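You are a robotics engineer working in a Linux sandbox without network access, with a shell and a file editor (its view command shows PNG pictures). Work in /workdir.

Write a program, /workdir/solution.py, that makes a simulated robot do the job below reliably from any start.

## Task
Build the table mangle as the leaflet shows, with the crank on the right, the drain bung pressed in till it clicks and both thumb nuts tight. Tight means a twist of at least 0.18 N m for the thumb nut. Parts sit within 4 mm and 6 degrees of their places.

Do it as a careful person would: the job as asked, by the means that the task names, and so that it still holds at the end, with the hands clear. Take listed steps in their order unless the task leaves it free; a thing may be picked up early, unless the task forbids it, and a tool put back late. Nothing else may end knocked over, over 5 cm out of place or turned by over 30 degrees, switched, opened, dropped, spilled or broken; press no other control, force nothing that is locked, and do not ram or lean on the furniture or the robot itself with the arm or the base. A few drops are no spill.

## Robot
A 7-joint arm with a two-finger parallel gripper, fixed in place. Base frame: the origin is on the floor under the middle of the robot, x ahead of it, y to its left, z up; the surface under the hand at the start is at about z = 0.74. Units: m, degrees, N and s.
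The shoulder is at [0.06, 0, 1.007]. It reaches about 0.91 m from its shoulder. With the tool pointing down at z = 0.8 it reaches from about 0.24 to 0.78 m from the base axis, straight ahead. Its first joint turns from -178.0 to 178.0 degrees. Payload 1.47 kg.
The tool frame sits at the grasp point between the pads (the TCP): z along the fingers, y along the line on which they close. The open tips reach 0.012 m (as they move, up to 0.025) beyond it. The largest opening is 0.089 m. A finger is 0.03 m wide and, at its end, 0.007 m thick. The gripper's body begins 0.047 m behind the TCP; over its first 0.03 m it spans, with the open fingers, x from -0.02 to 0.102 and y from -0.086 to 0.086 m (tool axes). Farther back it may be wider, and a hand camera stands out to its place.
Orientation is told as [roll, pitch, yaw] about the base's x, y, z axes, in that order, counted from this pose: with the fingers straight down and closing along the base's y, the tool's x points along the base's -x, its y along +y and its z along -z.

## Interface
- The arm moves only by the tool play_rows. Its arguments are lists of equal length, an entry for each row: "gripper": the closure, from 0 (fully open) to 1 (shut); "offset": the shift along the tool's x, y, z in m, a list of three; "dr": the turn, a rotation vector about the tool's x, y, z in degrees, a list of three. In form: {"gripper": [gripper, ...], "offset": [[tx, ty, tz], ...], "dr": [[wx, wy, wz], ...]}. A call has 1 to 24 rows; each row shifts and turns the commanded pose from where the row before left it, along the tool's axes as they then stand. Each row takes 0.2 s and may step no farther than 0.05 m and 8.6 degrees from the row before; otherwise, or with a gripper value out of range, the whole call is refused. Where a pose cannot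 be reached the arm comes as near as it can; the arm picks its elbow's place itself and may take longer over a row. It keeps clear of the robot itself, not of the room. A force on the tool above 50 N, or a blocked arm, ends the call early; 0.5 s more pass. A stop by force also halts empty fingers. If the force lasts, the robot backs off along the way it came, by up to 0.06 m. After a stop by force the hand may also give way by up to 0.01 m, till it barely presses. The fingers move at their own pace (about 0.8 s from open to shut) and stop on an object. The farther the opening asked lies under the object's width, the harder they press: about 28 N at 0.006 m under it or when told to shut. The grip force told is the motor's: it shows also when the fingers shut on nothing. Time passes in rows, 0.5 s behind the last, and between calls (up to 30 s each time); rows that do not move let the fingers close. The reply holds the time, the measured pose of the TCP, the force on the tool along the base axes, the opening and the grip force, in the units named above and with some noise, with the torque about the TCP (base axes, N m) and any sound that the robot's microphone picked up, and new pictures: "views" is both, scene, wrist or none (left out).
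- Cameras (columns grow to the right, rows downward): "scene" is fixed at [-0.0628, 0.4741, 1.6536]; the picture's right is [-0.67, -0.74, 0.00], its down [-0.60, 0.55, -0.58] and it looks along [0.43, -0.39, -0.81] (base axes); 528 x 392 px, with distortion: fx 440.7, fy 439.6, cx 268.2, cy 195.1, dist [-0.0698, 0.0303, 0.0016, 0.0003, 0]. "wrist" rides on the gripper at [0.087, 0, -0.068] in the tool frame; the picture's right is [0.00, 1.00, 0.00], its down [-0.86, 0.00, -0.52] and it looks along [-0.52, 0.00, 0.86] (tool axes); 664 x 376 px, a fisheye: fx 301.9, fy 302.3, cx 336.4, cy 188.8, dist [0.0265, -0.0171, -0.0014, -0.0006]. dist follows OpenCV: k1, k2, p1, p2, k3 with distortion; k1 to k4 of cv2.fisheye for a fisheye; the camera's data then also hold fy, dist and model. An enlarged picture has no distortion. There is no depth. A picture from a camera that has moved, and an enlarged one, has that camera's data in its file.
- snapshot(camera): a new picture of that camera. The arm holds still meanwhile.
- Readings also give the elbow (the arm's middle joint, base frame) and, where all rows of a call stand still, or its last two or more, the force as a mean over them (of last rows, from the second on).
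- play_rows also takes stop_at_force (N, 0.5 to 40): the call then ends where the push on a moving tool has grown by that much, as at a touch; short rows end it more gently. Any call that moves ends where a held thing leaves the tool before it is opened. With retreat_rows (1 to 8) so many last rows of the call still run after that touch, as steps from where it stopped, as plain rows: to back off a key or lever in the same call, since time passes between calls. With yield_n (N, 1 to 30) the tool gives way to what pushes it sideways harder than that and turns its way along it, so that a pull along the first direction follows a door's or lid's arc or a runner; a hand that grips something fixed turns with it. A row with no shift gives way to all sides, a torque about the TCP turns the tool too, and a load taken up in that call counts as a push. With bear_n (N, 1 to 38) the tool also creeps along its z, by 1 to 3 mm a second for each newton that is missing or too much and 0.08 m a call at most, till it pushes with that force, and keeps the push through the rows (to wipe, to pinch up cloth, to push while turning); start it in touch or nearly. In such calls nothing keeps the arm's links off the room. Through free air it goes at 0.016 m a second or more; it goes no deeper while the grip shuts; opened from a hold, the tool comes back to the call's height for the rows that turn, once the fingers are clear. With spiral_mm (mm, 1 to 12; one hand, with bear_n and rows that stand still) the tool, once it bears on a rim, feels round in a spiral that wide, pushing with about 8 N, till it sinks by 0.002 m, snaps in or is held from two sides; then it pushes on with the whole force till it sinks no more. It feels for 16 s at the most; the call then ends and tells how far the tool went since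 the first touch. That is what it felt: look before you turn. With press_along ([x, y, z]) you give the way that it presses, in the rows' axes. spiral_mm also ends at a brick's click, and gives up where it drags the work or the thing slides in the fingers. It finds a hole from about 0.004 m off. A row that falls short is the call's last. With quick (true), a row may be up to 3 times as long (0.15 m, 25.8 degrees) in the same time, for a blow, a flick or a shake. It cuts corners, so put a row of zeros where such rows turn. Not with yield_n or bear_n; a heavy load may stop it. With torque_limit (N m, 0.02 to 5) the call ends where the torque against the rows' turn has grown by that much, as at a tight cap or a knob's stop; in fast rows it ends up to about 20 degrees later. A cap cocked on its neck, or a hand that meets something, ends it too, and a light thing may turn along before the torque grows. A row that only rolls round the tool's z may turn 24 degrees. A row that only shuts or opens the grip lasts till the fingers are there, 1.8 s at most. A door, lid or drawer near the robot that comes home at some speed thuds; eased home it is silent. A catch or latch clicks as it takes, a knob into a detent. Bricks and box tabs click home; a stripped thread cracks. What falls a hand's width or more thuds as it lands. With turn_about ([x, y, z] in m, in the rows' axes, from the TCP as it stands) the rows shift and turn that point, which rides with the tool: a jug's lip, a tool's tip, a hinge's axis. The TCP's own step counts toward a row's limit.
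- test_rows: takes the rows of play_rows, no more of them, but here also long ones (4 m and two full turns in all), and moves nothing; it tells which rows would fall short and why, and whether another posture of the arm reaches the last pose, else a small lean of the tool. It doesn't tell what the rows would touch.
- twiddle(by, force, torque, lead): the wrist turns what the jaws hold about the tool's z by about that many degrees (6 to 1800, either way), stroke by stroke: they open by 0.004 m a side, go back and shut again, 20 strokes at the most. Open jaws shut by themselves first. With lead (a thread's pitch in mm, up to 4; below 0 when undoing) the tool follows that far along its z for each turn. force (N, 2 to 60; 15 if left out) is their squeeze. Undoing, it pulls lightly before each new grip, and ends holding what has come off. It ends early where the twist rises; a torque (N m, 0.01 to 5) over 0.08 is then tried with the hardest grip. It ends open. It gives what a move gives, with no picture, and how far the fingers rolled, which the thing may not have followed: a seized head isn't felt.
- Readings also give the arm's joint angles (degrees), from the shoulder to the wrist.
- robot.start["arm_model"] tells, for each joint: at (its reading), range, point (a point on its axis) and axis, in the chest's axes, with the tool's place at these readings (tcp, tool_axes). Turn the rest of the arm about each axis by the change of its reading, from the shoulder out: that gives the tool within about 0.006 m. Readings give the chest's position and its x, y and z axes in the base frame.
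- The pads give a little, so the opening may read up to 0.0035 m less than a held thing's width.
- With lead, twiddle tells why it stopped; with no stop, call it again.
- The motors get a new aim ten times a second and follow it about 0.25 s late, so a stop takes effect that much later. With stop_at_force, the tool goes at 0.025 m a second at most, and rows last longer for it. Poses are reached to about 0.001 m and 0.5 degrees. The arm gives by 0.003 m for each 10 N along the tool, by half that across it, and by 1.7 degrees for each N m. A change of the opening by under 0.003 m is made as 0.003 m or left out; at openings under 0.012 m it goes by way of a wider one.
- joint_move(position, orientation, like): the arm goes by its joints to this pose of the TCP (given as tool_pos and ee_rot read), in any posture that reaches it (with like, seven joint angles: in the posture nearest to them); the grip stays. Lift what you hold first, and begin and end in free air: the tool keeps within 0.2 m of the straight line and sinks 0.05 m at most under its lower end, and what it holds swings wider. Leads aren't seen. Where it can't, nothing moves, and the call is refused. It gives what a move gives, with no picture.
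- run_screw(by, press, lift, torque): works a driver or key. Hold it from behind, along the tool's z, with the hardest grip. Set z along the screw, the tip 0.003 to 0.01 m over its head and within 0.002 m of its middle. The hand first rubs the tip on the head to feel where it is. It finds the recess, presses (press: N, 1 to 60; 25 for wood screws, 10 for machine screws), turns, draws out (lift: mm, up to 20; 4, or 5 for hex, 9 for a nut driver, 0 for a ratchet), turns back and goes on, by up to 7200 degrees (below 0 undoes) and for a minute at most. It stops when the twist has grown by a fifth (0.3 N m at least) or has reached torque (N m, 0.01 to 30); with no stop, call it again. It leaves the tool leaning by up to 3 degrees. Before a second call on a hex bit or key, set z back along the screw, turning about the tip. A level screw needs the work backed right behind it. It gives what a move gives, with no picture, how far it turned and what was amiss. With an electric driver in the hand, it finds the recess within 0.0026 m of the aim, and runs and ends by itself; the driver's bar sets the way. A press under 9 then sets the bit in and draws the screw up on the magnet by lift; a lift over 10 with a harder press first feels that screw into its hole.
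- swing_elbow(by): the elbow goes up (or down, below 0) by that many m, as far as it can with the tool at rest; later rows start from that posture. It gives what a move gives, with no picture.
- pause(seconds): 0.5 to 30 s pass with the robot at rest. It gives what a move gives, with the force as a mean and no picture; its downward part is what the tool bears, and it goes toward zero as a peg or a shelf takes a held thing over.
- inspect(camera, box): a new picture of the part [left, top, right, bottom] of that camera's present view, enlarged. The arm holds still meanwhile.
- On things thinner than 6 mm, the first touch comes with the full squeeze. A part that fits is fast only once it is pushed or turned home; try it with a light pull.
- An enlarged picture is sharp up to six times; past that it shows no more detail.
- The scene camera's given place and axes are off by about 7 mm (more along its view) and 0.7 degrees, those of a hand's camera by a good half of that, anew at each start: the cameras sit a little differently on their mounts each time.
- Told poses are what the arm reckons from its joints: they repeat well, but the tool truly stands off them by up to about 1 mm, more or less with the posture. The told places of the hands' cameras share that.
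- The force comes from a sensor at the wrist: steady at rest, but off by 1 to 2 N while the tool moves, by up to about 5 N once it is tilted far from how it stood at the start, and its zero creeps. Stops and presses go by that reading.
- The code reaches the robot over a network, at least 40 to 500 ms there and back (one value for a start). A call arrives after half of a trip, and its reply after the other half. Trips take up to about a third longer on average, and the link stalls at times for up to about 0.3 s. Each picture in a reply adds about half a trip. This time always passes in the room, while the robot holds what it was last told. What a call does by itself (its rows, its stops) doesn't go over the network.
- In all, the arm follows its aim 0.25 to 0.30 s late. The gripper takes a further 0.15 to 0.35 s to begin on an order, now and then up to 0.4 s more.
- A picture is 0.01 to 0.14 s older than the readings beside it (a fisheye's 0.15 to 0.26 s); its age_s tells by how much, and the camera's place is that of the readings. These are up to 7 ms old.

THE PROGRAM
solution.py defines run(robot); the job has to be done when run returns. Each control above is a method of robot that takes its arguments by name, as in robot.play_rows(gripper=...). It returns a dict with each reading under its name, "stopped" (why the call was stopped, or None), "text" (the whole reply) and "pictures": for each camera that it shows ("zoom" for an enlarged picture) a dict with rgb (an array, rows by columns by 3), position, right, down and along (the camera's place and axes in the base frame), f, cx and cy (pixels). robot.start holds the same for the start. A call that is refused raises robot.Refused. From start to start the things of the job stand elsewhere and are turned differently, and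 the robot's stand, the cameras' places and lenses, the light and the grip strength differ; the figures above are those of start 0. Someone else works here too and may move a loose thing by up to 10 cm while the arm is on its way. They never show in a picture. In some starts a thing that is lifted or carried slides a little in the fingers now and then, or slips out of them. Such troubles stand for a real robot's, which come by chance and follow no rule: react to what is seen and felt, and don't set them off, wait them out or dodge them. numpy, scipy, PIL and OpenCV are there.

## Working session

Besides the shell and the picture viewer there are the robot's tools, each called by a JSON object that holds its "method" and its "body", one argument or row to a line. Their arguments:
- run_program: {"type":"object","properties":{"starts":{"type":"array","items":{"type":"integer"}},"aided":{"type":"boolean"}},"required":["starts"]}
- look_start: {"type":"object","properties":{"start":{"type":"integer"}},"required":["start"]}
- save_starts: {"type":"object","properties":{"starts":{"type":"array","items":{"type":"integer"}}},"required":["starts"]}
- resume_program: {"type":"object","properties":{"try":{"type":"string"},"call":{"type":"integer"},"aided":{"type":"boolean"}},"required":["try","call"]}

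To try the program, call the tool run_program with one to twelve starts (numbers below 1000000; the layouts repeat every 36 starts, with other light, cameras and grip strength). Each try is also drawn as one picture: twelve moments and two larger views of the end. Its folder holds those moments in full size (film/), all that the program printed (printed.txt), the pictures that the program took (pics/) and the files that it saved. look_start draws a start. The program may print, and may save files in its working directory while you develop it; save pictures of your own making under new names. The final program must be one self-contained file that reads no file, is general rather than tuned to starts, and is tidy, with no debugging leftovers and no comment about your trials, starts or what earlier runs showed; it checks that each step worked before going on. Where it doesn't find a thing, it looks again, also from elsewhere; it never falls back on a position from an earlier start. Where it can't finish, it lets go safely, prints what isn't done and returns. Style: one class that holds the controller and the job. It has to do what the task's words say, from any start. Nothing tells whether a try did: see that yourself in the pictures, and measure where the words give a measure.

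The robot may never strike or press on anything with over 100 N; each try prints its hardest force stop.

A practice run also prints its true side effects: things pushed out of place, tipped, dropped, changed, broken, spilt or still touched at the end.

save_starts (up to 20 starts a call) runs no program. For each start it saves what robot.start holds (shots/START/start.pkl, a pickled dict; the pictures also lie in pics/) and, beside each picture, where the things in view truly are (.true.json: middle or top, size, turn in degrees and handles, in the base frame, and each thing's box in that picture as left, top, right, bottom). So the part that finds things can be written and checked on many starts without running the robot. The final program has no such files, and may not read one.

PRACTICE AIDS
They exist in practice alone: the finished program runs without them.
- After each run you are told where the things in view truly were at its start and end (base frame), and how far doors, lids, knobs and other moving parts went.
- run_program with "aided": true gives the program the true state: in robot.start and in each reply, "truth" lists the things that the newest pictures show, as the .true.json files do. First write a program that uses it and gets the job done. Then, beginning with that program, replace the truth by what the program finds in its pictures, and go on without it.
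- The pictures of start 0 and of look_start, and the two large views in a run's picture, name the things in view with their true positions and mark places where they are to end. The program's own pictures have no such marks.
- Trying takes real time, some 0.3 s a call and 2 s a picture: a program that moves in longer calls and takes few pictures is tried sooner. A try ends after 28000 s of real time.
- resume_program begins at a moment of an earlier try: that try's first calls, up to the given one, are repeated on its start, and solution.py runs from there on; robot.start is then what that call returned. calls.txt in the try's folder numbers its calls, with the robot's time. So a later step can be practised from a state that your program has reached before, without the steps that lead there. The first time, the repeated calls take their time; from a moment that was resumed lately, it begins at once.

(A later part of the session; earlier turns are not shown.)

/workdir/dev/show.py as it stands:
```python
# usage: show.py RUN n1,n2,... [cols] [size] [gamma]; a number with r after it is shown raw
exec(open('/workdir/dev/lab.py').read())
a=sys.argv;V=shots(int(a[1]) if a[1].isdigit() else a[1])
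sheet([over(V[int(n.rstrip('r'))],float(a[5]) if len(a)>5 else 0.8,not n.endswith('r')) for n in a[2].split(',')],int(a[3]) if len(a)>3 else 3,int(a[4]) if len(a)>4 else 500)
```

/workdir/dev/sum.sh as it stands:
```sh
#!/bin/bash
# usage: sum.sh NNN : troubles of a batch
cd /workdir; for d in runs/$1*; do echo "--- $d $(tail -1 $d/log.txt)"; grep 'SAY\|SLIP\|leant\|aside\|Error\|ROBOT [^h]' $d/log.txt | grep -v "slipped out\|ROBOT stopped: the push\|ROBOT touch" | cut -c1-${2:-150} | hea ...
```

{"method": "run_program", "body": {
  "starts": [34,35,37,38,41,43,45,50]
}}

```text
start 34: the program ran to its end; ended at 1184 s after 426 calls; force stops 0; side effects: none; picture: runs/033_start34/film.png
truly, at the start (base frame, m): drip pan middle [0.007, 0.601, 0.759], turned -45.0 degrees; crank roller middle [0.382, 0.21, 0.771], turned 45.0 degrees; plain roller middle [0.106, 0.672, 0.776], turned 45.0 degrees; bronze bearing middle [0.457, 0.412, 0.762], turned 82.0 degrees; pressure block middle [0.491, 0.251, 0.765], turned -45.0 degrees; pressure spring middle [0.451, 0.356, 0.76], turned 62.0 degrees; bronze bearing middle [0.476, 0.298, 0.762], turned -159.0 degrees; pressure block middle [0.545, 0.209, 0.765], turned 128.0 degrees; pressure spring middle [0.502, 0.331, 0.76], turned -5.0 degrees; top bar middle [0.159, 0.732, 0.763], turned -45.0 degrees; splash guard middle [0.569, 0.371, 0.779], turned -45.0 degrees; thumb nut middle [0.436, 0.261, 0.757], turned 26.0 degrees; thumb nut middle [0.583, 0.258, 0.757], turned -45.0 degrees; drain bung middle [0.117, 0.456, 0.757], turned 119.0 degrees; mangle frame middle [0.271, 0.455, 0.846], turned -45.0 degrees
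truly, at the end (base frame, m): drip pan middle [0.269, 0.454, 0.773], turned -45.0 degrees; crank roller middle [0.29, 0.436, 0.803], turned 45.0 degrees; plain roller middle [0.269, 0.452, 0.861], turned -135.0 degrees; bronze bearing middle [0.195, 0.527, 0.812], turned 135.0 degrees; pressure block middle [0.342, 0.379, 0.889], turned -45.0 degrees; bronze bearing middle [0.343, 0.378, 0.812], turned 135.0 degrees; pressure block middle [0.194, 0.527, 0.889], turned 135.0 degrees; top bar middle [0.268, 0.454, 0.926], turned -45.0 degrees; splash guard middle [0.31, 0.493, 0.793], turned -45.0 degrees; thumb nut middle [0.18, 0.512, 0.94], turned 15.0 degrees; thumb nut middle [0.357, 0.393, 0.94], turned -66.0 degrees; drain bung middle [0.289, 0.395, 0.776], turned 87.0 degrees; mangle frame middle [0.272, 0.455, 0.846], turned -45.0 degrees; mangle board middle [0.283, 0.467, 0.751], turned -45.0 degrees
The mangle is built.

start 35: the program ran to its end; ended at 1436 s after 467 calls; force stops 0; side effects: none; picture: runs/033_start35/film.png
truly, at the start (base frame, m): drip pan middle [0.43, 0.32, 0.759], turned -90.0 degrees; crank roller middle [0.419, -0.222, 0.771], turned 0.0 degrees; plain roller middle [0.55, 0.3, 0.776], turned 0.0 degrees; bronze bearing middle [0.525, -0.15, 0.762], turned -90.0 degrees; pressure block middle [0.525, -0.27, 0.765], turned -90.0 degrees; pressure spring middle [0.574, -0.147, 0.76], turned 156.0 degrees; bronze bearing middle [0.547, -0.326, 0.762], turned -102.0 degrees; pressure block middle [0.496, -0.332, 0.765], turned -58.0 degrees; pressure spring middle [0.595, -0.21, 0.76], turned -90.0 degrees; top bar middle [0.63, 0.305, 0.763], turned -90.0 degrees; splash guard middle [0.665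, -0.24, 0.779], turned -90.0 degrees; thumb nut middle [0.585, -0.253, 0.757], turned -132.0 degrees; thumb nut middle [0.614, -0.302, 0.757], turned 95.0 degrees; drain bung middle [0.395, 0.072, 0.757], turned 174.0 degrees; mangle frame middle [0.514, 0.03, 0.846], turned -90.0 degrees; mangle board middle [0.53, 0.03, 0.751], turned -90.0 degrees
truly, at the end (base frame, m): drip pan middle [0.511, 0.031, 0.773], turned -90.0 degrees; crank roller middle [0.508, 0.004, 0.803], turned 180.0 degrees; plain roller middle [0.511, 0.03, 0.862], turned -180.0 degrees; bronze bearing middle [0.51, -0.075, 0.812], turned -90.0 degrees; pressure block middle [0.51, 0.134, 0.889], turned -90.0 degrees; pressure spring middle [0.51, 0.134, 0.907], turned 157.0 degrees; bronze bearing middle [0.51, 0.135, 0.812], turned -90.0 degrees; pressure block middle [0.51, -0.075, 0.889], turned -90.0 degrees; pressure spring middle [0.51, -0.075, 0.907], turned -9.0 degrees; top bar middle [0.511, 0.031, 0.926], turned -90.0 degrees; splash guard middle [0.568, 0.029, 0.793], turned -90.0 degrees; thumb nut middle [0.49, 0.135, 0.94], turned -174.0 degrees; thumb nut middle [0.531, -0.075, 0.94], turned 76.0 degrees; drain bung middle [0.483, -0.024, 0.776], turned 19.0 degrees; mangle frame middle [0.514, 0.03, 0.846], turned -90.0 degrees; mangle board middle [0.53, 0.03, 0.751], turned -90.0 degrees
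The mangle is built.

start 37: the program ran to its end; ended at 1478 s after 704 calls; force stops 0; side effects: none; picture: runs/033_start37/film.png
truly, at the start (base frame, m): drip pan middle [0.33, 0.37, 0.759], turned -90.0 degrees; crank roller middle [0.319, -0.172, 0.771], turned 0.0 degrees; plain roller middle [0.45, 0.35, 0.776], turned 0.0 degrees; bronze bearing middle [0.425, -0.1, 0.762], turned -90.0 degrees; pressure block middle [0.474, -0.148, 0.765], turned -63.0 degrees; bronze bearing middle [0.444, -0.205, 0.762], turned 23.0 degrees; pressure block middle [0.425, -0.28, 0.765], turned -90.0 degrees; pressure spring middle [0.53, -0.153, 0.76], turned 39.0 degrees; top bar middle [0.53, 0.355, 0.763], turned -90.0 degrees; splash guard middle [0.565, -0.19, 0.779], turned -90.0 degrees; thumb nut middle [0.495, -0.22, 0.757], turned -90.0 degrees; thumb nut middle [0.495, -0.28, 0.757], turned -90.0 degrees; drain bung middle [0.275, 0.101, 0.757], turned 126.0 degrees; mangle frame middle [0.414, 0.08, 0.846], turned -90.0 degrees; mangle leaflet middle [0.675, 0.08, 0.883], turned -90.0 degrees; mangle board middle [0.43, 0.08, 0.751], turned -90.0 degrees
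truly, at the end (base frame, m): drip pan middle [0.411, 0.079, 0.773], turned -90.0 degrees; crank roller middle [0.41, 0.054, 0.803], turned 180.0 degrees; plain roller middle [0.41, 0.08, 0.862], turned -179.0 degrees; bronze bearing middle [0.41, -0.025, 0.812], turned -90.0 degrees; pressure block middle [0.41, -0.025, 0.889], turned -90.0 degrees; pressure spring middle [0.411, 0.185, 0.907], turned 134.0 degrees; bronze bearing middle [0.411, 0.185, 0.812], turned 90.0 degrees; pressure block middle [0.41, 0.185, 0.889], turned -90.0 degrees; pressure spring middle [0.475, -0.158, 0.756], turned 180.0 degrees; top bar middle [0.53, 0.355, 0.763], turned -90.0 degrees; splash guard middle [0.565, -0.19, 0.779], turned -90.0 degrees; thumb nut middle [0.495, -0.22, 0.757], turned -90.0 degrees; thumb nut middle [0.495, -0.28, 0.757], turned -90.0 degrees; drain bung middle [0.384, 0.024, 0.776], turned 19.0 degrees; mangle frame middle [0.414, 0.08, 0.846], turned -90.0 degrees; mangle board middle [0.43, 0.08, 0.751], turned -90.0 degrees
Stopped: a step went wrong too often. Not done: the right spring, the top bar, the left thumb nut, the right thumb nut, the splash guard.

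start 38: the program ran to its end; ended at 699 s after 314 calls; force stops 0; side effects: none; picture: runs/033_start38/film.png
truly, at the start (base frame, m): drip pan middle [0.43, 0.32, 0.759], turned -90.0 degrees; crank roller middle [0.419, -0.222, 0.771], turned 0.0 degrees; plain roller middle [0.55, 0.3, 0.776], turned 0.0 degrees; bronze bearing middle [0.525, -0.15, 0.762], turned -90.0 degrees; pressure block middle [0.506, -0.264, 0.765], turned 18.0 degrees; pressure spring middle [0.606, -0.121, 0.76], turned 151.0 degrees; bronze bearing middle [0.57, -0.189, 0.762], turned -96.0 degrees; pressure block middle [0.512, -0.327, 0.765], turned 11.0 degrees; pressure spring middle [0.61, -0.196, 0.76], turned 77.0 degrees; top bar middle [0.649, 0.32, 0.763], turned 88.0 degrees; splash guard middle [0.665, -0.24, 0.779], turned -90.0 degrees; thumb nut middle [0.57, -0.288, 0.757], turned 140.0 degrees; thumb nut middle [0.629, -0.319, 0.757], turned 159.0 degrees; drain bung middle [0.379, 0.048, 0.757], turned -171.0 degrees
truly, at the end (base frame, m): drip pan middle [0.511, 0.031, 0.773], turned -90.0 degrees; crank roller middle [0.509, 0.005, 0.803], turned 180.0 degrees; plain roller middle [0.69, 0.026, 0.771], turned 0.0 degrees; bronze bearing middle [0.51, -0.075, 0.812], turned -90.0 degrees; pressure block middle [0.506, -0.264, 0.765], turned 18.0 degrees; pressure spring middle [0.606, -0.121, 0.76], turned 151.0 degrees; bronze bearing middle [0.51, 0.135, 0.812], turned -90.0 degrees; pressure block middle [0.512, -0.327, 0.765], turned 11.0 degrees; pressure spring middle [0.61, -0.196, 0.76], turned 77.0 degrees; top bar middle [0.649, 0.32, 0.763], turned 88.0 degrees; splash guard middle [0.665, -0.24, 0.779], turned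 -90.0 degrees; thumb nut middle [0.57, -0.288, 0.757], turned 140.0 degrees; thumb nut middle [0.629, -0.319, 0.757], turned 159.0 degrees; drain bung middle [0.483, -0.024, 0.776], turned 41.0 degrees; mangle frame middle [0.514, 0.03, 0.846], turned -90.0 degrees; mangle board middle [0.53, 0.03, 0.751], turned -90.0 degrees
Stopped: a step went wrong too often. Not done: the plain roller, the left pressure block, the right pressure block, the left spring, the right spring, the top bar, the left thumb nut, the right thumb nut, the splash guard.

start 41: the program ran to its end; ended at 325 s after 151 calls; force stops 0; side effects: none; picture: runs/033_start41/film.png
truly, at the start (base frame, m): drip pan middle [0.078, 0.53, 0.759], turned -45.0 degrees; crank roller middle [0.453, 0.14, 0.771], turned 45.0 degrees; plain roller middle [0.177, 0.601, 0.776], turned 45.0 degrees; bronze bearing middle [0.477, 0.265, 0.762], turned -45.0 degrees; pressure block middle [0.577, 0.299, 0.765], turned 150.0 degrees; pressure spring middle [0.55, 0.348, 0.76], turned -33.0 degrees; bronze bearing middle [0.509, 0.188, 0.762], turned -48.0 degrees; pressure block middle [0.594, 0.136, 0.765], turned 28.0 degrees; pressure spring middle [0.532, 0.267, 0.76], turned -152.0 degrees; top bar middle [0.23, 0.661, 0.763], turned -45.0 degrees; splash guard middle [0.64, 0.301, 0.779], turned -45.0 degrees; thumb nut middle [0.629, 0.247, 0.757], turned 67.0 degrees; thumb nut middle [0.654, 0.188, 0.757], turned -45.0 degrees; drain bung middle [0.19, 0.366, 0.757], turned 166.0 degrees; mangle frame middle [0.342, 0.385, 0.846], turned -45.0 degrees; mangle board middle [0.353, 0.396, 0.751], turned -45.0 degrees
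truly, at the end (base frame, m): drip pan middle [0.34, 0.383, 0.773], turned -45.0 degrees; crank roller middle [0.453, 0.14, 0.77], turned 45.0 degrees; plain roller middle [0.177, 0.601, 0.776], turned 46.0 degrees; bronze bearing middle [0.477, 0.265, 0.762], turned -45.0 degrees; pressure block middle [0.577, 0.299, 0.765], turned 150.0 degrees; pressure spring middle [0.55, 0.348, 0.76], turned -33.0 degrees; bronze bearing middle [0.509, 0.188, 0.762], turned -48.0 degrees; pressure block middle [0.594, 0.136, 0.765], turned 28.0 degrees; pressure spring middle [0.532, 0.267, 0.76], turned -152.0 degrees; top bar middle [0.23, 0.661, 0.763], turned -45.0 degrees; splash guard middle [0.64, 0.301, 0.779], turned -45.0 degrees; thumb nut middle [0.629, 0.247, 0.757], turned 67.0 degrees; thumb nut middle [0.654, 0.188, 0.757], turned -45.0 degrees; drain bung middle [0.004, 0.554, 0.757], turned 86.0 degrees; mangle frame middle [0.342, 0.385, 0.846], turned -45.0 degrees; mangle board middle [0.353, 0.396, 0.751], turned -45.0 degrees
Stopped: a step went wrong too often. Not done: the drain bung, the left bearing, the right bearing, the crank roller, the plain roller, the left pressure block, the right pressure block, the left spring, the right spring, the top bar, the left thumb nut, the right thumb nut, the splash guard.

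start 43: the program ran to its end; ended at 1448 s after 610 calls; force stops 0; side effects: none; picture: runs/033_start43/film.png
truly, at the start (base frame, m): drip pan middle [0.38, 0.32, 0.759], turned -90.0 degrees; crank roller middle [0.369, -0.222, 0.771], turned 0.0 degrees; plain roller middle [0.5, 0.3, 0.776], turned 0.0 degrees; bronze bearing middle [0.475, -0.15, 0.762], turned -90.0 degrees; pressure block middle [0.475, -0.27, 0.765], turned -90.0 degrees; pressure spring middle [0.553, -0.123, 0.76], turned -22.0 degrees; bronze bearing middle [0.445, -0.196, 0.762], turned 93.0 degrees; pressure block middle [0.52, -0.257, 0.765], turned 9.0 degrees; pressure spring middle [0.433, -0.339, 0.76], turned 99.0 degrees; top bar middle [0.581, 0.277, 0.763], turned 89.0 degrees; splash guard middle [0.615, -0.24, 0.779], turned -90.0 degrees; thumb nut middle [0.577, -0.233, 0.757], turned -154.0 degrees; thumb nut middle [0.545, -0.33, 0.757], turned -90.0 degrees; drain bung middle [0.355, 0.111, 0.757], turned 123.0 degrees; mangle frame middle [0.464, 0.03, 0.846], turned -90.0 degrees; mangle board middle [0.48, 0.03, 0.751], turned -90.0 degrees
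truly, at the end (base frame, m): drip pan middle [0.46, 0.03, 0.773], turned -89.0 degrees; crank roller middle [0.459, 0.002, 0.803], turned 180.0 degrees; plain roller middle [0.46, 0.03, 0.861], turned 0.0 degrees; bronze bearing middle [0.46, -0.076, 0.812], turned -90.0 degrees; pressure block middle [0.46, 0.134, 0.889], turned -90.0 degrees; pressure spring middle [0.461, 0.134, 0.907], turned 52.0 degrees; bronze bearing middle [0.461, 0.135, 0.812], turned 90.0 degrees; pressure block middle [0.46, -0.075, 0.889], turned 90.0 degrees; pressure spring middle [0.461, -0.075, 0.907], turned -132.0 degrees; top bar middle [0.46, 0.029, 0.926], turned 90.0 degrees; splash guard middle [0.519, 0.03, 0.793], turned -90.0 degrees; thumb nut middle [0.481, -0.075, 0.94], turned -172.0 degrees; thumb nut middle [0.44, 0.135, 0.94], turned -108.0 degrees; drain bung middle [0.433, -0.026, 0.776], turned -178.0 degrees; mangle frame middle [0.464, 0.03, 0.846], turned -90.0 degrees; mangle board middle [0.48, 0.03, 0.751], turned -90.0 degrees
The mangle is built.

start 45: the program ran to its end; ended at 2098 s after 832 calls; force stops 0; side effects: none; picture: runs/033_start45/film.png
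truly, at the start (base frame, m): drip pan middle [0.042, 0.566, 0.759], turned -45.0 degrees; crank roller middle [0.418, 0.175, 0.771], turned 45.0 degrees; plain roller middle [0.141, 0.636, 0.776], turned 45.0 degrees; bronze bearing middle [0.417, 0.296, 0.762], turned -88.0 degrees; pressure block middle [0.573, 0.212, 0.765], turned -9.0 degrees; pressure spring middle [0.532, 0.358, 0.76], turned 45.0 degrees; bronze bearing middle [0.455, 0.255, 0.762], turned 12.0 degrees; pressure block middle [0.548, 0.158, 0.765], turned -109.0 degrees; pressure spring middle [0.491, 0.305, 0.76], turned 94.0 degrees; top bar middle [0.28, 0.611, 0.76], turned 135.0 degrees; splash guard middle [0.605, 0.336, 0.779], turned -45.0 degrees; thumb nut middle [0.592, 0.298, 0.757], turned -41.0 degrees; thumb nut middle [0.629, 0.233, 0.757], turned 12.0 degrees; drain bung middle [0.205, 0.34, 0.757], turned -125.0 degrees
truly, at the end (base frame, m): drip pan middle [0.304, 0.418, 0.773], turned -46.0 degrees; crank roller middle [0.321, 0.397, 0.803], turned -135.0 degrees; plain roller middle [0.304, 0.418, 0.862], turned -135.0 degrees; bronze bearing middle [0.378, 0.343, 0.812], turned -45.0 degrees; bronze bearing middle [0.23, 0.491, 0.812], turned -45.0 degrees; top bar middle [0.303, 0.417, 0.926], turned 135.0 degrees; splash guard middle [0.586, 0.319, 0.761], turned 135.0 degrees; thumb nut middle [0.393, 0.358, 0.94], turned -57.0 degrees; thumb nut middle [0.215, 0.477, 0.94], turned -11.0 degrees; drain bung middle [0.323, 0.359, 0.776], turned 87.0 degrees; mangle frame middle [0.307, 0.42, 0.846], turned -45.0 degrees; mangle board middle [0.318, 0.431, 0.751], turned -45.0 degrees
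Stopped: a step went wrong too often. Not done: the splash guard.

start 50: the program ran to its end; ended at 1278 s after 492 calls; force stops 0; side effects: wr guard is still touched; picture: runs/033_start50/film.png
truly, at the start (base frame, m): drip pan middle [0.042, 0.636, 0.759], turned -45.0 degrees; crank roller middle [0.418, 0.246, 0.771], turned 45.0 degrees; plain roller middle [0.141, 0.707, 0.776], turned 45.0 degrees; bronze bearing middle [0.442, 0.371, 0.762], turned -45.0 degrees; pressure block middle [0.51, 0.369, 0.765], turned -164.0 degrees; pressure spring middle [0.693, 0.342, 0.76], turned 62.0 degrees; bronze bearing middle [0.465, 0.308, 0.762], turned 26.0 degrees; pressure block middle [0.569, 0.244, 0.765], turned -45.0 degrees; pressure spring middle [0.602, 0.366, 0.76], turned -74.0 degrees; top bar middle [0.194, 0.767, 0.763], turned -45.0 degrees; splash guard middle [0.604, 0.407, 0.779], turned -45.0 degrees; thumb nut middle [0.523, 0.279, 0.757], turned -128.0 degrees; thumb nut middle [0.619, 0.294, 0.757], turned -45.0 degrees; drain bung middle [0.196, 0.425, 0.757], turned -141.0 degrees; mangle frame middle [0.307, 0.491, 0.846], turned -45.0 degrees; mangle board middle [0.318, 0.502, 0.751], turned -45.0 degrees
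truly, at the end (base frame, m): drip pan middle [0.305, 0.488, 0.773], turned -46.0 degrees; crank roller middle [0.321, 0.468, 0.803], turned -135.0 degrees; plain roller middle [0.305, 0.488, 0.862], turned -135.0 degrees; bronze bearing middle [0.378, 0.413, 0.812], turned -45.0 degrees; pressure spring middle [0.377, 0.412, 0.907], turned 114.0 degrees; pressure block middle [0.378, 0.413, 0.889], turned -45.0 degrees; top bar middle [0.303, 0.488, 0.926], turned -45.0 degrees; splash guard middle [0.601, 0.404, 0.798], turned -44.0 degrees; thumb nut middle [0.393, 0.428, 0.94], turned -54.0 degrees; drain bung middle [0.323, 0.429, 0.776], turned 63.0 degrees; mangle leaflet middle [0.491, 0.675, 0.883], turned -45.0 degrees; mangle board middle [0.318, 0.502, 0.751], turned -45.0 degrees; mangle frame middle [0.307, 0.491, 0.846], turned -45.0 degrees
Stopped: a step went wrong too often. Not done: the splash guard.
```

```bash
cd /workdir; dev/sum.sh 033 170 16
```

```text
--- runs/033_start34  1184 mem 339 cpu 72
  112    ROBOT out of reach, approached as far as the arm can: row 9 (row 9: the arm would meet the robot's body; short by 0.002 m and 4.0 degrees) / stopped in row 9: th
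  112 SAY Trouble: stopped in row 9: the arm was blocked (arm near the robot's body); the commanded pose is now the measured one. pic 15 call 52
  576   move aside [175.2 -9.0 -0.4 | -2.9 2.0 109.3] -> [240.0 65.0 -0.9 | 0.0 -0.0 149.3] grip [-9.5 -5.5 31.9 | 46.6 -173.9 -0.0] 15.1s
  827    ROBOT fingers rolled: 940.0 / strokes: 6 [-104.9 -20.6 213.5 | 175.3 -39.2 0.2] [50.2, 12.6, 29.1, 103.8, -6.6, 65.6, 151.8]
  889    ROBOT fingers rolled: 900.0 / strokes: 6 [-105.5 -20.1 211.4 | 175.3 -39.7 0.1] [56.1, 12.1, 22.6, 104.1, -5.0, 64.9, 151.1]
  926    ROBOT fingers rolled: 321.0 / strokes: 4 / stopped: the twist at the wrist rose to the torque asked for [-104.2 -19.6 209.3 | 170.0 58.0 -0.6] [51.2, 12.7, 27.8,
 1024    ROBOT fingers rolled: 950.0 / strokes: 6 [105.5 20.4 216.7 | 161.7 -77.1 0.2] [35.3, 5.3, 18.0, 111.0, -1.5, 64.6, 149.9]
 1087    ROBOT fingers rolled: 900.0 / strokes: 6 [104.9 20.6 214.0 | 162.4 -77.4 0.3] [34.1, 5.1, 19.5, 111.9, -2.0, 63.4, 150.4]
 1125    ROBOT fingers rolled: 324.0 / strokes: 4 / stopped: the twist at the wrist rose to the torque asked for [105.5 20.6 213.3 | 179.6 4.0 -0.6] [31.6, 5.3, 21.9, 111
 1175 SAY The mangle is built. pic 86 call 421
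--- runs/033_start35  1436 mem 339 cpu 70
  268    ROBOT stopped in row 2: the held thing left the tool; the commanded pose is now the measured one [179.7 24.0 70.9 | 116.2 116.5 -20.9] [-68.9, 68.2, 80.8, 94.4, 
  268   SLIP bearing after 1.6 s, 31 mm [179.6 15.0 31.8 | -0.0 0.2 0.1] call 113
  402   move aside [176.9 63.5 -1.1 | 0.0 0.0 -7.9] -> [240.0 -25.0 -0.9 | -0.0 0.0 52.1] grip [-0.0 -0.0 31.9 | -180.0 0.0 -0.0] 1.6s
  890    ROBOT stopped in row 4: the held thing left the tool; the commanded pose is now the measured one [-145.7 108.6 191.0 | 179.8 0.2 0.6] [-21.4, 33.0, 51.1, 89.1, -
  890   SLIP nut after 10.2 s, 581 mm [-145.4 108.5 162.5 | -0.2 -0.2 0.1] call 369
 1046    ROBOT fingers rolled: 960.0 / strokes: 6 [-104.6 -19.8 214.7 | 165.2 -68.8 0.5] [12.6, -2.6, 4.5, 120.3, 0.6, 63.3, 152.0]
 1110    ROBOT fingers rolled: 900.0 / strokes: 6 [-104.4 -19.5 212.6 | 164.6 -69.0 0.0] [7.3, -2.3, 9.5, 120.2, 1.6, 63.2, 151.5]
 1148    ROBOT fingers rolled: 315.0 / strokes: 4 / stopped: the twist at the wrist rose to the torque asked for [-104.3 -19.6 212.2 | 161.9 76.7 -2.0] [8.5, -2.4, 8.2, 1
 1258    ROBOT fingers rolled: 1020.0 / strokes: 7 [106.1 21.7 215.1 | 142.2 -109.1 -0.5] [0.0, 2.0, -9.5, 115.1, 1.1, 63.4, 155.0]
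 1321    ROBOT fingers rolled: 900.0 / strokes: 6 [106.0 21.4 212.1 | -142.5 109.7 1.0] [-2.0, 1.4, -7.4, 116.4, 0.8, 61.8, 155.4]
 1358    ROBOT fingers rolled: 271.0 / strokes: 4 / stopped: the twist at the wrist rose to the torque asked for [105.9 21.0 211.6 | -160.1 -81.5 0.1] [-4.0, 1.5, -5.3, 1
 1427 SAY The mangle is built. pic 96 call 463
--- runs/033_start37  1478 mem 339 cpu 241
  101   move aside [-13.1 -146.1 8.1 | -95.1 48.1 95.1] -> [-47.1 126.4 8.5 | 124.0 6.9 -124.0] grip [-21.0 0.0 13.0 | 127.3 -0.0 127.3] 0.8s
  284 SAY Trouble: the bearing is not where it was. pic 32 call 141
  365   move aside [159.1 55.8 -0.7 | 0.0 0.0 -11.7] -> [270.0 5.0 -0.9 | -0.0 0.0 8.3] grip [3.5 -0.0 31.7 | -179.6 -0.0 12.6] 3.2s
  675   SLIP spring after 3.6 s, 274 mm [127.4 19.4 224.3 | 0.2 -0.6 76.6] call 333
  758   move aside [244.9 -8.1 7.2 | -64.3 -72.4 -64.3] -> [229.1 35.6 7.7 | 125.6 -3.5 125.6] grip [21.0 -0.0 10.9 | -0.0 -90.0 -0.0] 0.7s
  807   move aside [229.6 38.8 7.0 | 120.5 -13.5 120.5] -> [229.4 67.4 7.7 | 120.5 -13.5 120.5] grip [21.0 0.0 10.9 | 0.0 -90.0 0.0] 0.8s
  858   move aside [250.9 62.2 7.4 | -9.3 -89.6 -9.3] -> [249.6 70.1 7.7 | 22.0 -88.0 22.0] grip [21.0 -0.0 10.9 | -127.3 0.0 127.3] 0.8s
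  905   move aside [248.6 70.5 5.9 | 22.4 -88.0 22.4] -> [249.6 70.2 7.7 | 22.4 -88.0 22.4] grip [21.0 0.0 10.9 | 127.3 0.0 -127.3] 0.9s
  955   move aside [250.8 71.3 5.6 | 22.5 -87.9 22.5] -> [249.6 70.2 7.7 | 22.5 -87.9 22.5] grip [21.0 0.0 10.9 | 127.3 0.0 -127.3] 0.8s
 1001   move aside [231.3 61.4 6.0 | -110.6 -29.2 -110.6] -> [232.9 56.7 7.7 | -97.8 -45.2 -97.8] grip [21.0 -0.0 10.9 | -0.0 -90.0 -0.0] 0.9s
 1042   move aside [247.1 74.6 7.0 | 38.9 -83.8 38.9] -> [250.7 63.1 7.7 | -8.0 -89.7 -8.0] grip [21.0 0.0 10.9 | 127.3 0.0 -127.3] 0.9s
 1100   move aside [249.8 62.1 6.9 | -14.9 -89.1 -14.9] -> [250.3 61.5 7.7 | -14.9 -89.1 -14.9] grip [21.0 -0.0 10.9 | -127.3 0.0 127.3] 0.9s
 1130 SAY Trouble: the spring could not be taken. pic 131 call 563
 1160   move aside [230.2 68.5 7.2 | 116.5 -20.3 116.5] -> [229.7 68.7 7.7 | 116.5 -20.3 116.5] grip [21.0 0.0 10.9 | 0.0 -90.0 0.0] 1.2s
 1290   move aside [250.7 60.7 7.4 | -15.5 -89.0 -15.5] -> [229.1 65.0 7.7 | -127.2 -0.3 -127.2] grip [21.0 -0.0 10.9 | -0.0 -90.0 -0.0] 0.9s
 1418 SAY Trouble: the hand has no room to take the spring. pic 165 call 670
--- runs/033_start38   699 mem 339 cpu 56
  107   move aside [-31.4 -132.9 8.4 | -7.3 89.8 7.3] -> [-17.2 122.6 8.5 | -121.7 11.3 121.7] grip [-21.0 0.0 13.0 | 0.0 90.0 -0.0] 0.7s
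  443 SAY Trouble: the plain roller is not where it was. pic 42 call 203
  492 SAY Trouble: the plain roller is not where it was. pic 51 call 225
  560    ROBOT stopped in row 7: the held thing left the tool; the commanded pose is now the measured one [26.1 56.0 242.8 | -0.1 -179.7 -0.0] [-17.4, 6.3, 18.6, 105.6, -
  560   SLIP plain roller after 8.7 s, 539 mm [0.2 56.0 237.4 | 0.4 -0.0 179.9] call 256
  625 SAY Trouble: the hand has no room to take the plain roller. pic 72 call 285
  642 SAY Trouble: the hand has no room to take the plain roller. pic 73 call 292
  657 SAY Trouble: the hand has no room to take the plain roller. pic 74 call 298
  672 SAY Trouble: the hand has no room to take the plain roller. pic 75 call 304
  688 SAY Trouble: the hand has no room to take the plain roller. pic 76 call 310
  688 SAY Stopped: a step went wrong too often. Not done: the plain roller, the left pressure block, the right pressure block, the left spring, the right spring, the top 
--- runs/033_start41   325 mem 339 cpu 25
  102   move aside [-88.5 -128.3 8.1 | -91.2 52.0 91.2] -> [-369.9 -123.5 8.5 | -31.8 85.9 31.8] grip [-21.0 0.0 13.0 | 127.3 -0.0 127.3] 0.9s
  158    ROBOT the forearm leant on something, up to 24 N / stopped in row 16: the arm was blocked; the commanded pose is now the measured one [-346.2 -100.3 131.7 | 38.6
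  158 SAY Trouble: stopped in row 16: the arm was blocked; the commanded pose is now the measured one. pic 22 call 76
  159    ROBOT the forearm leant on something, up to 4 N [-345.7 -100.8 171.8 | 38.4 -122.8 24.7] [16.0, 68.5, 82.1, 104.7, -16.5, 57.1, -75.7]
  183    ROBOT the forearm leant on something, up to 48 N / stopped in row 18: the arm was blocked (forearm on something outside); the commanded pose is now the measured 
  183 SAY Trouble: stopped in row 18: the arm was blocked (forearm on something outside); the commanded pose is now the measured one. pic 24 call 86
  184    ROBOT the forearm leant on something, up to 11 N [-346.6 -96.9 155.3 | 44.6 -116.7 21.9] [22.5, 52.9, 67.0, 104.0, 10.9, 55.7, -103.4]
  205    ROBOT the forearm leant on something, up to 27 N / stopped in row 18: the arm was blocked (forearm on something outside); the commanded pose is now the measured 
  205 SAY Trouble: stopped in row 18: the arm was blocked (forearm on something outside); the commanded pose is now the measured one. pic 26 call 96
  206    ROBOT the forearm leant on something, up to 6 N [-346.4 -97.5 154.0 | 44.4 -116.7 22.5] [23.2, 52.2, 65.9, 103.8, 12.2, 56.2, -104.1]
  227    ROBOT the forearm leant on something, up to 41 N / stopped in row 18: the arm was blocked; the commanded pose is now the measured one [-343.8 -99.9 115.5 | 44.2 
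  227 SAY Trouble: stopped in row 18: the arm was blocked; the commanded pose is now the measured one. pic 28 call 106
  228    ROBOT the forearm leant on something, up to 6 N [-343.5 -99.4 155.2 | 44.1 -117.0 23.3] [22.5, 52.3, 66.5, 104.0, 11.6, 56.7, -103.0]
  248    ROBOT the forearm leant on something, up to 40 N / stopped in row 18: the arm was blocked; the commanded pose is now the measured one [-347.1 -98.4 117.6 | 44.3 
  248 SAY Trouble: stopped in row 18: the arm was blocked; the commanded pose is now the measured one. pic 30 call 116
  250    ROBOT the forearm leant on something, up to 8 N [-346.8 -97.4 157.0 | 44.2 -116.0 22.4] [22.8, 52.5, 66.4, 103.8, 12.5, 56.3, -104.3]
--- runs/033_start43  1448 mem 339 cpu 71
  149 SAY Trouble: the pan does not go in. pic 17 call 80
  183 SAY Trouble: the pan is not where it was. pic 21 call 100
  275   move aside [-73.8 -116.8 7.9 | -92.7 50.4 92.7] -> [-230.5 -46.1 8.5 | 102.2 40.2 -102.2] grip [-20.8 0.0 13.0 | -69.3 69.3 -69.3] 1.4s
  358 SAY Trouble: the bung is not in its place. pic 45 call 196
  415   move aside [50.9 -30.6 25.2 | -58.4 -75.6 -58.4] -> [72.5 121.6 8.5 | -12.0 -89.4 -12.0] grip [24.6 -0.0 25.3 | -0.0 -132.0 -0.0] 2.5s
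 1072    ROBOT fingers rolled: 950.0 / strokes: 6 [-105.5 -19.6 214.2 | 162.6 -76.9 -0.4] [-5.7, -13.3, 23.6, 130.5, 6.3, 61.8, 155.0]
 1137    ROBOT fingers rolled: 900.0 / strokes: 6 [-105.2 -20.8 211.4 | 162.5 -76.9 -0.3] [-5.6, -13.2, 23.6, 130.8, 6.3, 61.5, 155.0]
 1175    ROBOT fingers rolled: 322.0 / strokes: 4 / stopped: the twist at the wrist rose to the torque asked for [-106.0 -20.4 209.2 | -179.4 -8.4 0.5] [0.4, -12.9, 18.1,
 1277    ROBOT fingers rolled: 1050.0 / strokes: 7 [103.9 19.5 214.3 | -142.4 108.8 0.6] [-13.1, -8.2, 3.0, 126.8, 0.4, 60.5, 154.4]
 1340    ROBOT fingers rolled: 900.0 / strokes: 6 [104.1 19.4 212.2 | -142.1 108.4 -0.4] [-14.8, -8.2, 5.0, 127.1, -0.1, 60.1, 154.8]
 1376    ROBOT fingers rolled: 232.0 / strokes: 4 / stopped: the twist at the wrist rose to the torque asked for [104.3 19.2 211.4 | -126.5 -127.2 -2.0] [-4.3, -8.5, -5.3
 1440 SAY The mangle is built. pic 123 call 606
--- runs/033_start45  2098 mem 339 cpu 175
   97   move aside [-27.7 -127.5 8.0 | -7.9 89.7 7.9] -> [-295.6 -42.8 8.5 | 83.7 58.7 -83.7] grip [-21.0 0.0 13.0 | 127.3 -0.0 127.3] 0.9s
  257    ROBOT stopped in row 5: the held thing left the tool; the commanded pose is now the measured one [53.6 110.9 96.1 | -127.0 -127.3 -0.4] [45.9, 28.6, 7.0, 99.3, -
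  257   SLIP bearing after 5.9 s, 273 mm [53.7 110.8 55.0 | 0.3 -0.1 0.1] call 127
  330    ROBOT stopped in row 2: the held thing left the tool; the commanded pose is now the measured one [113.1 109.1 73.1 | -127.1 -127.2 -0.3] [41.1, 29.7, 5.6, 101.7,
  330   SLIP bearing after 1.3 s, 30 mm [113.1 109.4 31.3 | 0.1 0.0 0.0] call 156
  486    ROBOT stopped in row 2: the held thing left the tool; the commanded pose is now the measured one [251.4 -102.6 65.1 | 0.2 -179.8 6.7] [37.1, 2.3, -10.9, 142.0, -
  486   SLIP crank roller after 1.7 s, 31 mm [225.1 -103.1 59.9 | -24.3 0.0 0.1] call 226
  564    ROBOT stopped in row 7: the held thing left the tool; the commanded pose is now the measured one [267.3 -16.0 227.9 | -0.1 -179.6 4.2] [-2.7, 2.6, 30.7, 112.2, -
  564   SLIP crank roller after 3.0 s, 217 mm [241.8 -16.2 222.0 | -22.7 0.3 -0.0] call 258
  647 SAY Trouble: the crank roller is not where it was. pic 79 call 289
 1081   SLIP bar after 3.5 s, 137 mm [-85.0 121.7 119.3 | -2.6 -0.0 -179.9] call 496
 1272    ROBOT fingers rolled: 1000.0 / strokes: 7 [-105.1 -20.3 215.6 | -159.0 83.5 -0.5] [59.7, 6.2, 13.2, 110.2, -2.2, 63.8, 174.1]
 1333    ROBOT fingers rolled: 880.0 / strokes: 6 [-105.5 -19.5 213.1 | 170.9 -55.2 0.5] [50.0, 7.3, 23.2, 109.6, -3.1, 64.2, 155.2]
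 1369    ROBOT fingers rolled: 308.0 / strokes: 4 / stopped: the twist at the wrist rose to the torque asked for [-105.3 -19.5 212.1 | 143.2 108.1 0.1] [42.6, 7.8, 31.1, 
 1474    ROBOT fingers rolled: 1030.0 / strokes: 7 [104.6 21.9 214.6 | 158.9 -83.9 -0.2] [29.3, 4.1, 18.2, 113.0, -1.2, 63.3, 148.6]
 1536    ROBOT fingers rolled: 900.0 / strokes: 6 [104.7 21.3 211.7 | -158.7 83.6 -0.7] [28.8, 3.7, 19.2, 114.0, -2.2, 62.2, 149.5]
--- runs/033_start50  1278 mem 339 cpu 56
  706    ROBOT fingers rolled: 930.0 / strokes: 6 [-104.6 -20.9 215.2 | 173.2 -46.4 -0.6] [60.9, 20.0, 15.4, 92.3, -4.7, 68.6, 152.0]
  768    ROBOT fingers rolled: 900.0 / strokes: 6 [-103.7 -20.9 212.1 | 173.1 -47.2 -0.7] [63.7, 19.7, 12.0, 93.0, -3.5, 67.9, 151.7]
  805    ROBOT fingers rolled: 324.0 / strokes: 4 / stopped: the twist at the wrist rose to the torque asked for [-104.8 -20.5 211.5 | 174.1 44.8 -1.5] [57.5, 20.3, 19.3,
  906    ROBOT fingers rolled: 960.0 / strokes: 6 [105.1 20.9 215.0 | -155.5 90.5 -0.4] [46.7, 14.2, 6.2, 99.7, -1.9, 66.4, 158.7]
  969    ROBOT fingers rolled: 900.0 / strokes: 6 [105.5 20.7 212.8 | 154.7 -90.5 -0.0] [45.6, 14.7, 7.0, 99.3, -1.4, 66.8, 158.4]
 1006    ROBOT fingers rolled: 316.0 / strokes: 4 / stopped: the twist at the wrist rose to the torque asked for [106.3 20.8 212.3 | 177.6 27.0 -0.9] [38.3, 14.9, 15.2, 9
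 1019 SAY Trouble: the guard is not where it was. pic 70 call 364
 1066 SAY Trouble: the guard is not where it was. pic 79 call 387
 1140 SAY Trouble: the arm fell short. pic 89 call 424
 1148 SAY Trouble: the arm fell short. pic 89 call 426
 1153 SAY Trouble: the arm fell short. pic 90 call 430
 1188 SAY Trouble: the guard is not where it was. pic 93 call 448
 1266 SAY Trouble: the arm fell short. pic 103 call 487
 1276 SAY Trouble: the arm fell short. pic 104 call 491
 1276 SAY Stopped: a step went wrong too often. Not done: the splash guard. pic 104 call 491
 1278 SAY Trouble while withdrawing: the arm fell short. pic 104 call 492
```

```bash
cd /workdir; sed -n '/== 13/,$p' runs/033_start50/log.txt | cut -c1-260; echo; sed -n '/== 13/,$p' runs/033_start45/log.txt | cut -c1-220 | head -70
```

```text
 1009 == 13 fit_guard () call 360 real 1482
 1013   plan cost 6.8 lift 0.0 take [270.5 154.6 0.3 | 0.6 0.0 179.9] grip [0.0 0.0 59.7 | 180.0 0.0 0.0] 0.7s
 1019   FORGET guard [270.5 154.6 0.3 | 0.6 0.0 179.9] pic 70 merit 1.48 firm 0.11
 1019 SAY Trouble: the guard is not where it was. pic 70 call 364
 1034    frame 0.75 584 [0.2 0.4 0.2 | 0.0 0.0 0.0]
 1034   seat guard pic 71 merit 0.27 sup 0.69 n 280 off 3.0 [1.1 61.2 13.0 | 1.1 -0.1 -0.4]
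 1044   stock () {} ['guard[270.5 156.2 0.8 | 2.5 0.0 0.0]'] missing [] 0.3s
 1055   FORGET guard [270.5 156.2 0.8 | 2.5 0.0 0.0] pic 77 merit 1.31 firm 0.65
 1055     match guard 1.04 sup 0.82 n 873 [269.7 152.4 0.9 | -1.0 0.4 -0.1] pics [75, 76, 77]
 1060   plan cost 7.3 lift 0.0 take [269.7 152.4 0.9 | 0.6 1.6 179.9] grip [0.0 0.0 59.7 | 180.0 0.0 0.0] 0.5s
 1066   FORGET guard [269.7 152.4 0.9 | 0.6 1.6 179.9] pic 79 merit 1.14 firm 0.15
 1066 SAY Trouble: the guard is not where it was. pic 79 call 387
 1081    frame 0.73 587 [0.1 0.2 0.1 | 0.0 0.0 -0.0]
 1081   seat guard pic 80 merit 0.26 sup 0.69 n 280 off 3.3 [1.5 61.3 13.1 | 1.1 0.1 -0.6]
 1091   stock () {} ['guard[270.9 156.1 1.1 | 2.4 -0.1 0.1]'] missing [] 0.3s
 1102   FORGET guard [270.9 156.1 1.1 | 2.4 -0.1 0.1] pic 86 merit 1.29 firm 0.65
 1102     match guard 1.11 sup 0.80 n 758 [268.5 145.1 5.2 | -8.5 -0.3 -0.0] pics [84, 85, 86]
 1107   plan cost 19.8 lift 0.0 take [268.5 145.1 5.2 | -0.5 13.4 179.5] grip [8.4 0.0 58.2 | 177.3 0.0 -31.3] 0.3s
 1118    sink 34.9 left 0.0 F [0.7 0.2 0.1] 
 1122   picked pic 88 merit 1.02 firm 0.73 moved [-1.2 -7.5 -0.9 | -7.0 -0.1 -0.1] gap 4.8 F [ 0.7  0.1 -0.6] grip 26.1
 1133    hold guard pic 89 0.71 326 [ 0.2 -0.8  0.5] [ 0.1 -0.1  0.5] alt 0.71/0.71 [ 1.2 -0.9  2.6] [0. 1. 1.]
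 1133    frame 0.74 272 [0.2 0.4 -0.0 | 0.0 0.0 -0.1]
 1140 SAY Trouble: the arm fell short. pic 89 call 424
 1148 SAY Trouble: the arm fell short. pic 89 call 426
 1150    hold guard pic 90 0.66 325 [ 0.1 -0.1  0.3] [-0. -0. -0.] alt 0.66/0.69 [ -4.    0.1 -12.3] [-0.  8. -0.]
 1153 SAY Trouble: the arm fell short. pic 90 call 430
 1155    hold guard pic 91 0.79 325 [0.9 0.1 4.5] [-0.4 -3.7  0.1] alt 0.63/0.79 [0.9 0.1 4.5] [-0. -4.  0.]
 1164    sink 21.0 left 6.5 F [1.  0.6 0.7] [269.4 152.8 2.2 | -0.2 2.6 179.8]
 1164    carried 43.7 s 693 mm top 76
 1182   plan cost 7.6 lift 0.0 take [269.3 152.3 3.2 | -0.4 2.4 180.0] grip [0.0 0.0 59.7 | 180.0 0.0 0.0] 0.6s
 1188   FORGET guard [269.3 152.3 3.2 | -0.4 2.4 180.0] pic 93 merit 0.91 firm 0.12
 1188 SAY Trouble: the guard is not where it was. pic 93 call 448
 1204    frame 0.75 575 [-0.5 -0.6 0.1 | 0.0 0.0 -0.0]
 1204   seat guard pic 94 merit 0.29 sup 0.67 n 301 off 5.2 [-0.2 63.5 13.2 | 0.8 0.2 -0.3]
 1214   stock () {} ['guard[272.4 156.4 0.5 | 2.5 0.3 0.2]'] missing [] 0.3s
 1225   FORGET guard [272.4 156.4 0.5 | 2.5 0.3 0.2] pic 100 merit 1.23 firm 0.57
 1225     match guard 1.18 sup 0.85 n 754 [270.9 144.6 4.5 | 0.1 -13.8 -179.4] pics [98, 99, 100]
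 1230   plan cost 20.0 lift 0.0 take [270.9 144.6 4.5 | 0.1 -13.8 -179.4] grip [8.4 0.0 58.2 | 177.3 0.0 -31.3] 0.3s
 1241    sink 35.6 left 0.0 F [0.7 0.1 0. ] 
 1245   picked pic 102 merit 1.07 firm 0.57 moved [-1.7 -6.4 0.1 | -6.0 0.8 -0.1] gap 4.8 F [ 0.3 -0.1 -0.7] grip 26.2
 1258    hold guard pic 103 0.78 326 [-0.  -0.8  0. ] [ 0.2 -0.1  0.5] alt 0.78/0.76 [ 1.7 -0.9  3.8] [0. 1. 1.]
 1258    frame 0.74 260 [0.6 0.4 -0.1 | 0.0 0.0 0.0]
 1266 SAY Trouble: the arm fell short. pic 103 call 487
 1275    hold guard pic 104 0.69 326 [0.1 0.  0.2] [-0.1  0.  -0. ] alt 0.69/0.73 [-1.1  0.  -4.4] [-0.  3. -0.]
 1276 SAY Trouble: the arm fell short. pic 104 call 491
 1276 SAY Stopped: a step went wrong too often. Not done: the splash guard. pic 104 call 491
 1278 SAY Trouble while withdrawing: the arm fell short. pic 104 call 492
 1278 mem 339 cpu 56

 1579 == 13 fit_guard () call 590 real 2032
 1583   plan cost 3.9 lift 0.0 take [268.6 161.3 1.3 | 5.4 0.4 0.1] grip [0.0 0.0 59.7 | 180.0 0.0 0.0] 0.2s
 1594    sink 29.9 left 0.0 F [-0.8 -0.1  2.1] 
 1597   picked pic 143 merit 0.99 firm 0.66 moved [-0.7 0.1 -0.2 | -0.2 0.0 -0.1] gap 5.3 F [-0.6  0.1  1.6] grip 26.8
 1601    ROBOT stopped in row 12: the held thing left the tool; the commanded pose is now the measured one [-0.6 110.4 114.7 | 164.8 -0.1 0.3] [48.5, 42.5, 11.5, 72.2, -4.5, 80.9, 104.4]
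 1601   SLIP guard after 4.5 s, 303 mm [0.3 94.8 57.3 | -15.2 -0.3 -0.1] call 601
 1601   FORGET guard [0.3 94.8 57.3 | -15.2 -0.3 -0.1] pic 143 merit 0.99 firm 0.66
 1601 SAY Trouble: the guard slipped out of the fingers. pic 143 call 601
 1614    frame 0.71 606 [0.2 0.1 0.5 | 0.0 0.0 0.0]
 1614   seat guard pic 144 merit 0.14 sup 0.51 n 283 off 5.5 [0.7 63.3 12.8 | -0.1 -0.3 0.4]
 1632     match guard 1.67 sup 0.99 n 760 [-3.8 90.5 2.0 | 0.3 126.4 127.2] pics [145, 146, 147, 148]
 1632   stock () {'fallen': True} ['guard[-3.8 90.5 2.0 | 0.3 126.4 127.2]'] missing [] 2.3s
 1647   FORGET guard [-3.8 90.5 2.0 | 0.3 126.4 127.2] pic 151 merit 1.67 firm 0.95
 1647     match guard 1.40 sup 0.92 n 843 [-2.7 150.4 1.9 | 89.9 0.0 -1.0] pics [149, 150, 151]
 1653   plan None 0.0s
 1653   plan None 0.0s
 1653   plan None 0.0s
 1653   plan cost 2.5 lift 0.0 take [-2.7 150.4 1.9 | 0.0 -126.5 126.8] grip [-0.0 -19.3 30.0 | -0.0 -127.3 -127.3] 0.1s
 1662    sink 8.6 left 0.0 F [-1.3  0.1  1.9] 
 1664    carried 68.0 s 2047 mm top 55
 1668   FORGET guard [-3.6 150.4 3.8 | -0.9 -129.7 124.6] pic 153 merit 1.35 firm 0.66
 1668 SAY Trouble: the fingers missed the guard. pic 153 call 633
 1681    frame 0.65 503 [-0.2 0.0 0.3 | 0.0 0.0 0.0]
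 1681   seat guard pic 154 merit 0.10 sup 0.41 n 294 off 5.0 [0.1 62.8 12.8 | -0.2 -0.2 1.6]
 1698     match guard 1.57 sup 0.98 n 905 [-3.8 95.6 1.0 | -1.5 -124.9 -129.6] pics [155, 156, 157, 158]
 1698   stock () {'fallen': True} ['guard[-3.8 95.6 1.0 | -1.5 -124.9 -129.6]'] missing [] 2.3s
 1714   FORGET guard [-3.8 95.6 1.0 | -1.5 -124.9 -129.6] pic 161 merit 1.57 firm 0.94
 1714     match guard 1.09 sup 0.73 n 938 [-4.6 95.8 2.3 | 0.2 126.2 127.4] pics [159, 160, 161]
 1719   plan None 0.0s
 1719   plan None 0.0s
 1719   plan None 0.0s
 1719   plan cost 7.1 lift 0.0 take [-4.6 95.8 2.3 | -89.5 0.1 -0.8] grip [-0.0 -19.3 30.0 | -0.0 -127.3 -127.3] 0.5s
 1734    sink 8.1 left 0.0 F [-0.8  0.   1.7] 
 1739   picked pic 163 merit 1.10 firm 0.59 moved [0.1 0.8 -0.0 | 0.9 -0.0 0.1] gap 59.8 F [-0.8 -0.1  1. ] grip 27.2
 1747    hold guard pic 164 0.88 264 [-0.   0.1 -0.3] [0.  0.1 0.2] alt 0.88/0.93 [-0.2  0.1 -0.3] [0. 0. 0.]
 1753    sink 21.0 left 6.1 F [-0.8  0.1  2.1] [269.0 185.7 16.6 | 0.3 -127.2 127.0]
 1753    carried 15.6 s 433 mm top 155
 1773   FORGET guard [268.7 185.1 16.6 | -0.1 -127.3 127.3] pic 167 merit 1.10 firm 0.59
 1773     match guard 1.37 sup 0.87 n 934 [268.6 185.2 15.8 | 89.1 -0.2 0.2] pics [165, 166, 167]
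 1779   plan None 0.0s
 1779   plan cost 9.7 lift 0.0 take [268.6 185.2 15.8 | 57.1 -0.2 0.2] grip [0.0 0.0 61.7 | 180.0 0.0 0.0] 0.0s
 1790    sink 28.0 left 0.0 F [-0.7 -0.4  1.8] 
 1797    hold guard pic 169 0.93 221 [-0.4  0.1 17.1] [0.1 1.6 0.1] alt 0.64/0.93 [-0.4  0.1 17.1] [0. 2. 0.]
 1808    sink 21.0 left 10.3 F [-1.4  0.3  1.8] [268.7 106.3 3.2 | -0.1 -0.4 0.1]
 1827   FORGET guard [268.6 106.1 0.1 | 0.0 0.0 -0.1] pic 172 merit 1.57 firm 0.98
 1827     match guard 1.09 sup 0.75 n 971 [267.6 102.1 1.3 | 0.5 103.6 146.7] pics [170, 171, 172]
 1832   plan None 0.0s
 1832   plan None 0.0s
 1832   plan None 0.0s
 1832   plan None 0.0s
 1832   FORGET guard [267.6 102.1 1.3 | 0.5 103.6 146.7] pic 173 merit 1.64 firm 0.98
 1832 SAY Trouble: the hand has no room to take the guard. pic 173 call 712
 1847    frame 0.71 598 [0.1 0.1 0.3 | 0.0 0.0 0.0]
 1847   seat guard pic 174 merit 0.13 sup 0.51 n 288 off 5.7 [0.3 63.6 12.9 | -0.1 -0.2 0.4]
 1864     match guard 1.53 sup 0.95 n 993 [267.5 101.8 0.4 | 0.8 104.1 146.7] pics [175, 176, 177, 178]
 1864   stock () {'fallen': True} ['guard[267.5 101.8 0.4 | 0.8 104.1 146.7]'] missing [] 2.1s
 1879   FORGET guard [267.5 101.8 0.4 | 0.8 104.1 146.7] pic 181 merit 0.66 firm 0.37
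 1879     match guard 1.19 sup 0.80 n 918 [267.4 102.0 0.4 | 0.4 103.0 147.1] pics [179, 180, 181]
 1884   plan None 0.0s
 1884   plan None 0.0s
 1884   plan None 0.0s
 1884   plan None 0.0s
 1884   FORGET guard [267.4 102.0 0.4 | 0.4 103.0 147.1] pic 182 merit 1.64 firm 0.98
 1884 SAY Trouble: the hand has no room to take the guard. pic 182 call 735
 1897    frame 0.70 595 [-0.3 0.0 0.3 | 0.0 0.0 0.0]
 1897   seat guard pic 183 merit 0.12 sup 0.46 n 288 off 5.0 [0.2 62.7 12.8 | -0.4 -0.1 1.2]
 1913     match guard 1.46 sup 0.90 n 992 [268.3 101.8 0.0 | 0.5 103.6 146.8] pics [184, 185, 186, 187]
 1913   stock () {'fallen': True} ['guard[268.3 101.8 0.0 | 0.5 103.6 146.8]'] missing [] 2.1s
 1928   FORGET guard [268.3 101.8 0.0 | 0.5 103.6 146.8] pic 190 merit 0.81 firm 0.25
 1928     match guard 1.05 sup 0.73 n 919 [267.6 101.9 0.4 | 0.4 103.0 147.0] pics [188, 189, 190]
```

```bash
cd /workdir; python3 dev/show.py 033_start50 69,70,77,89 2 560
```

```text
(no output)
```

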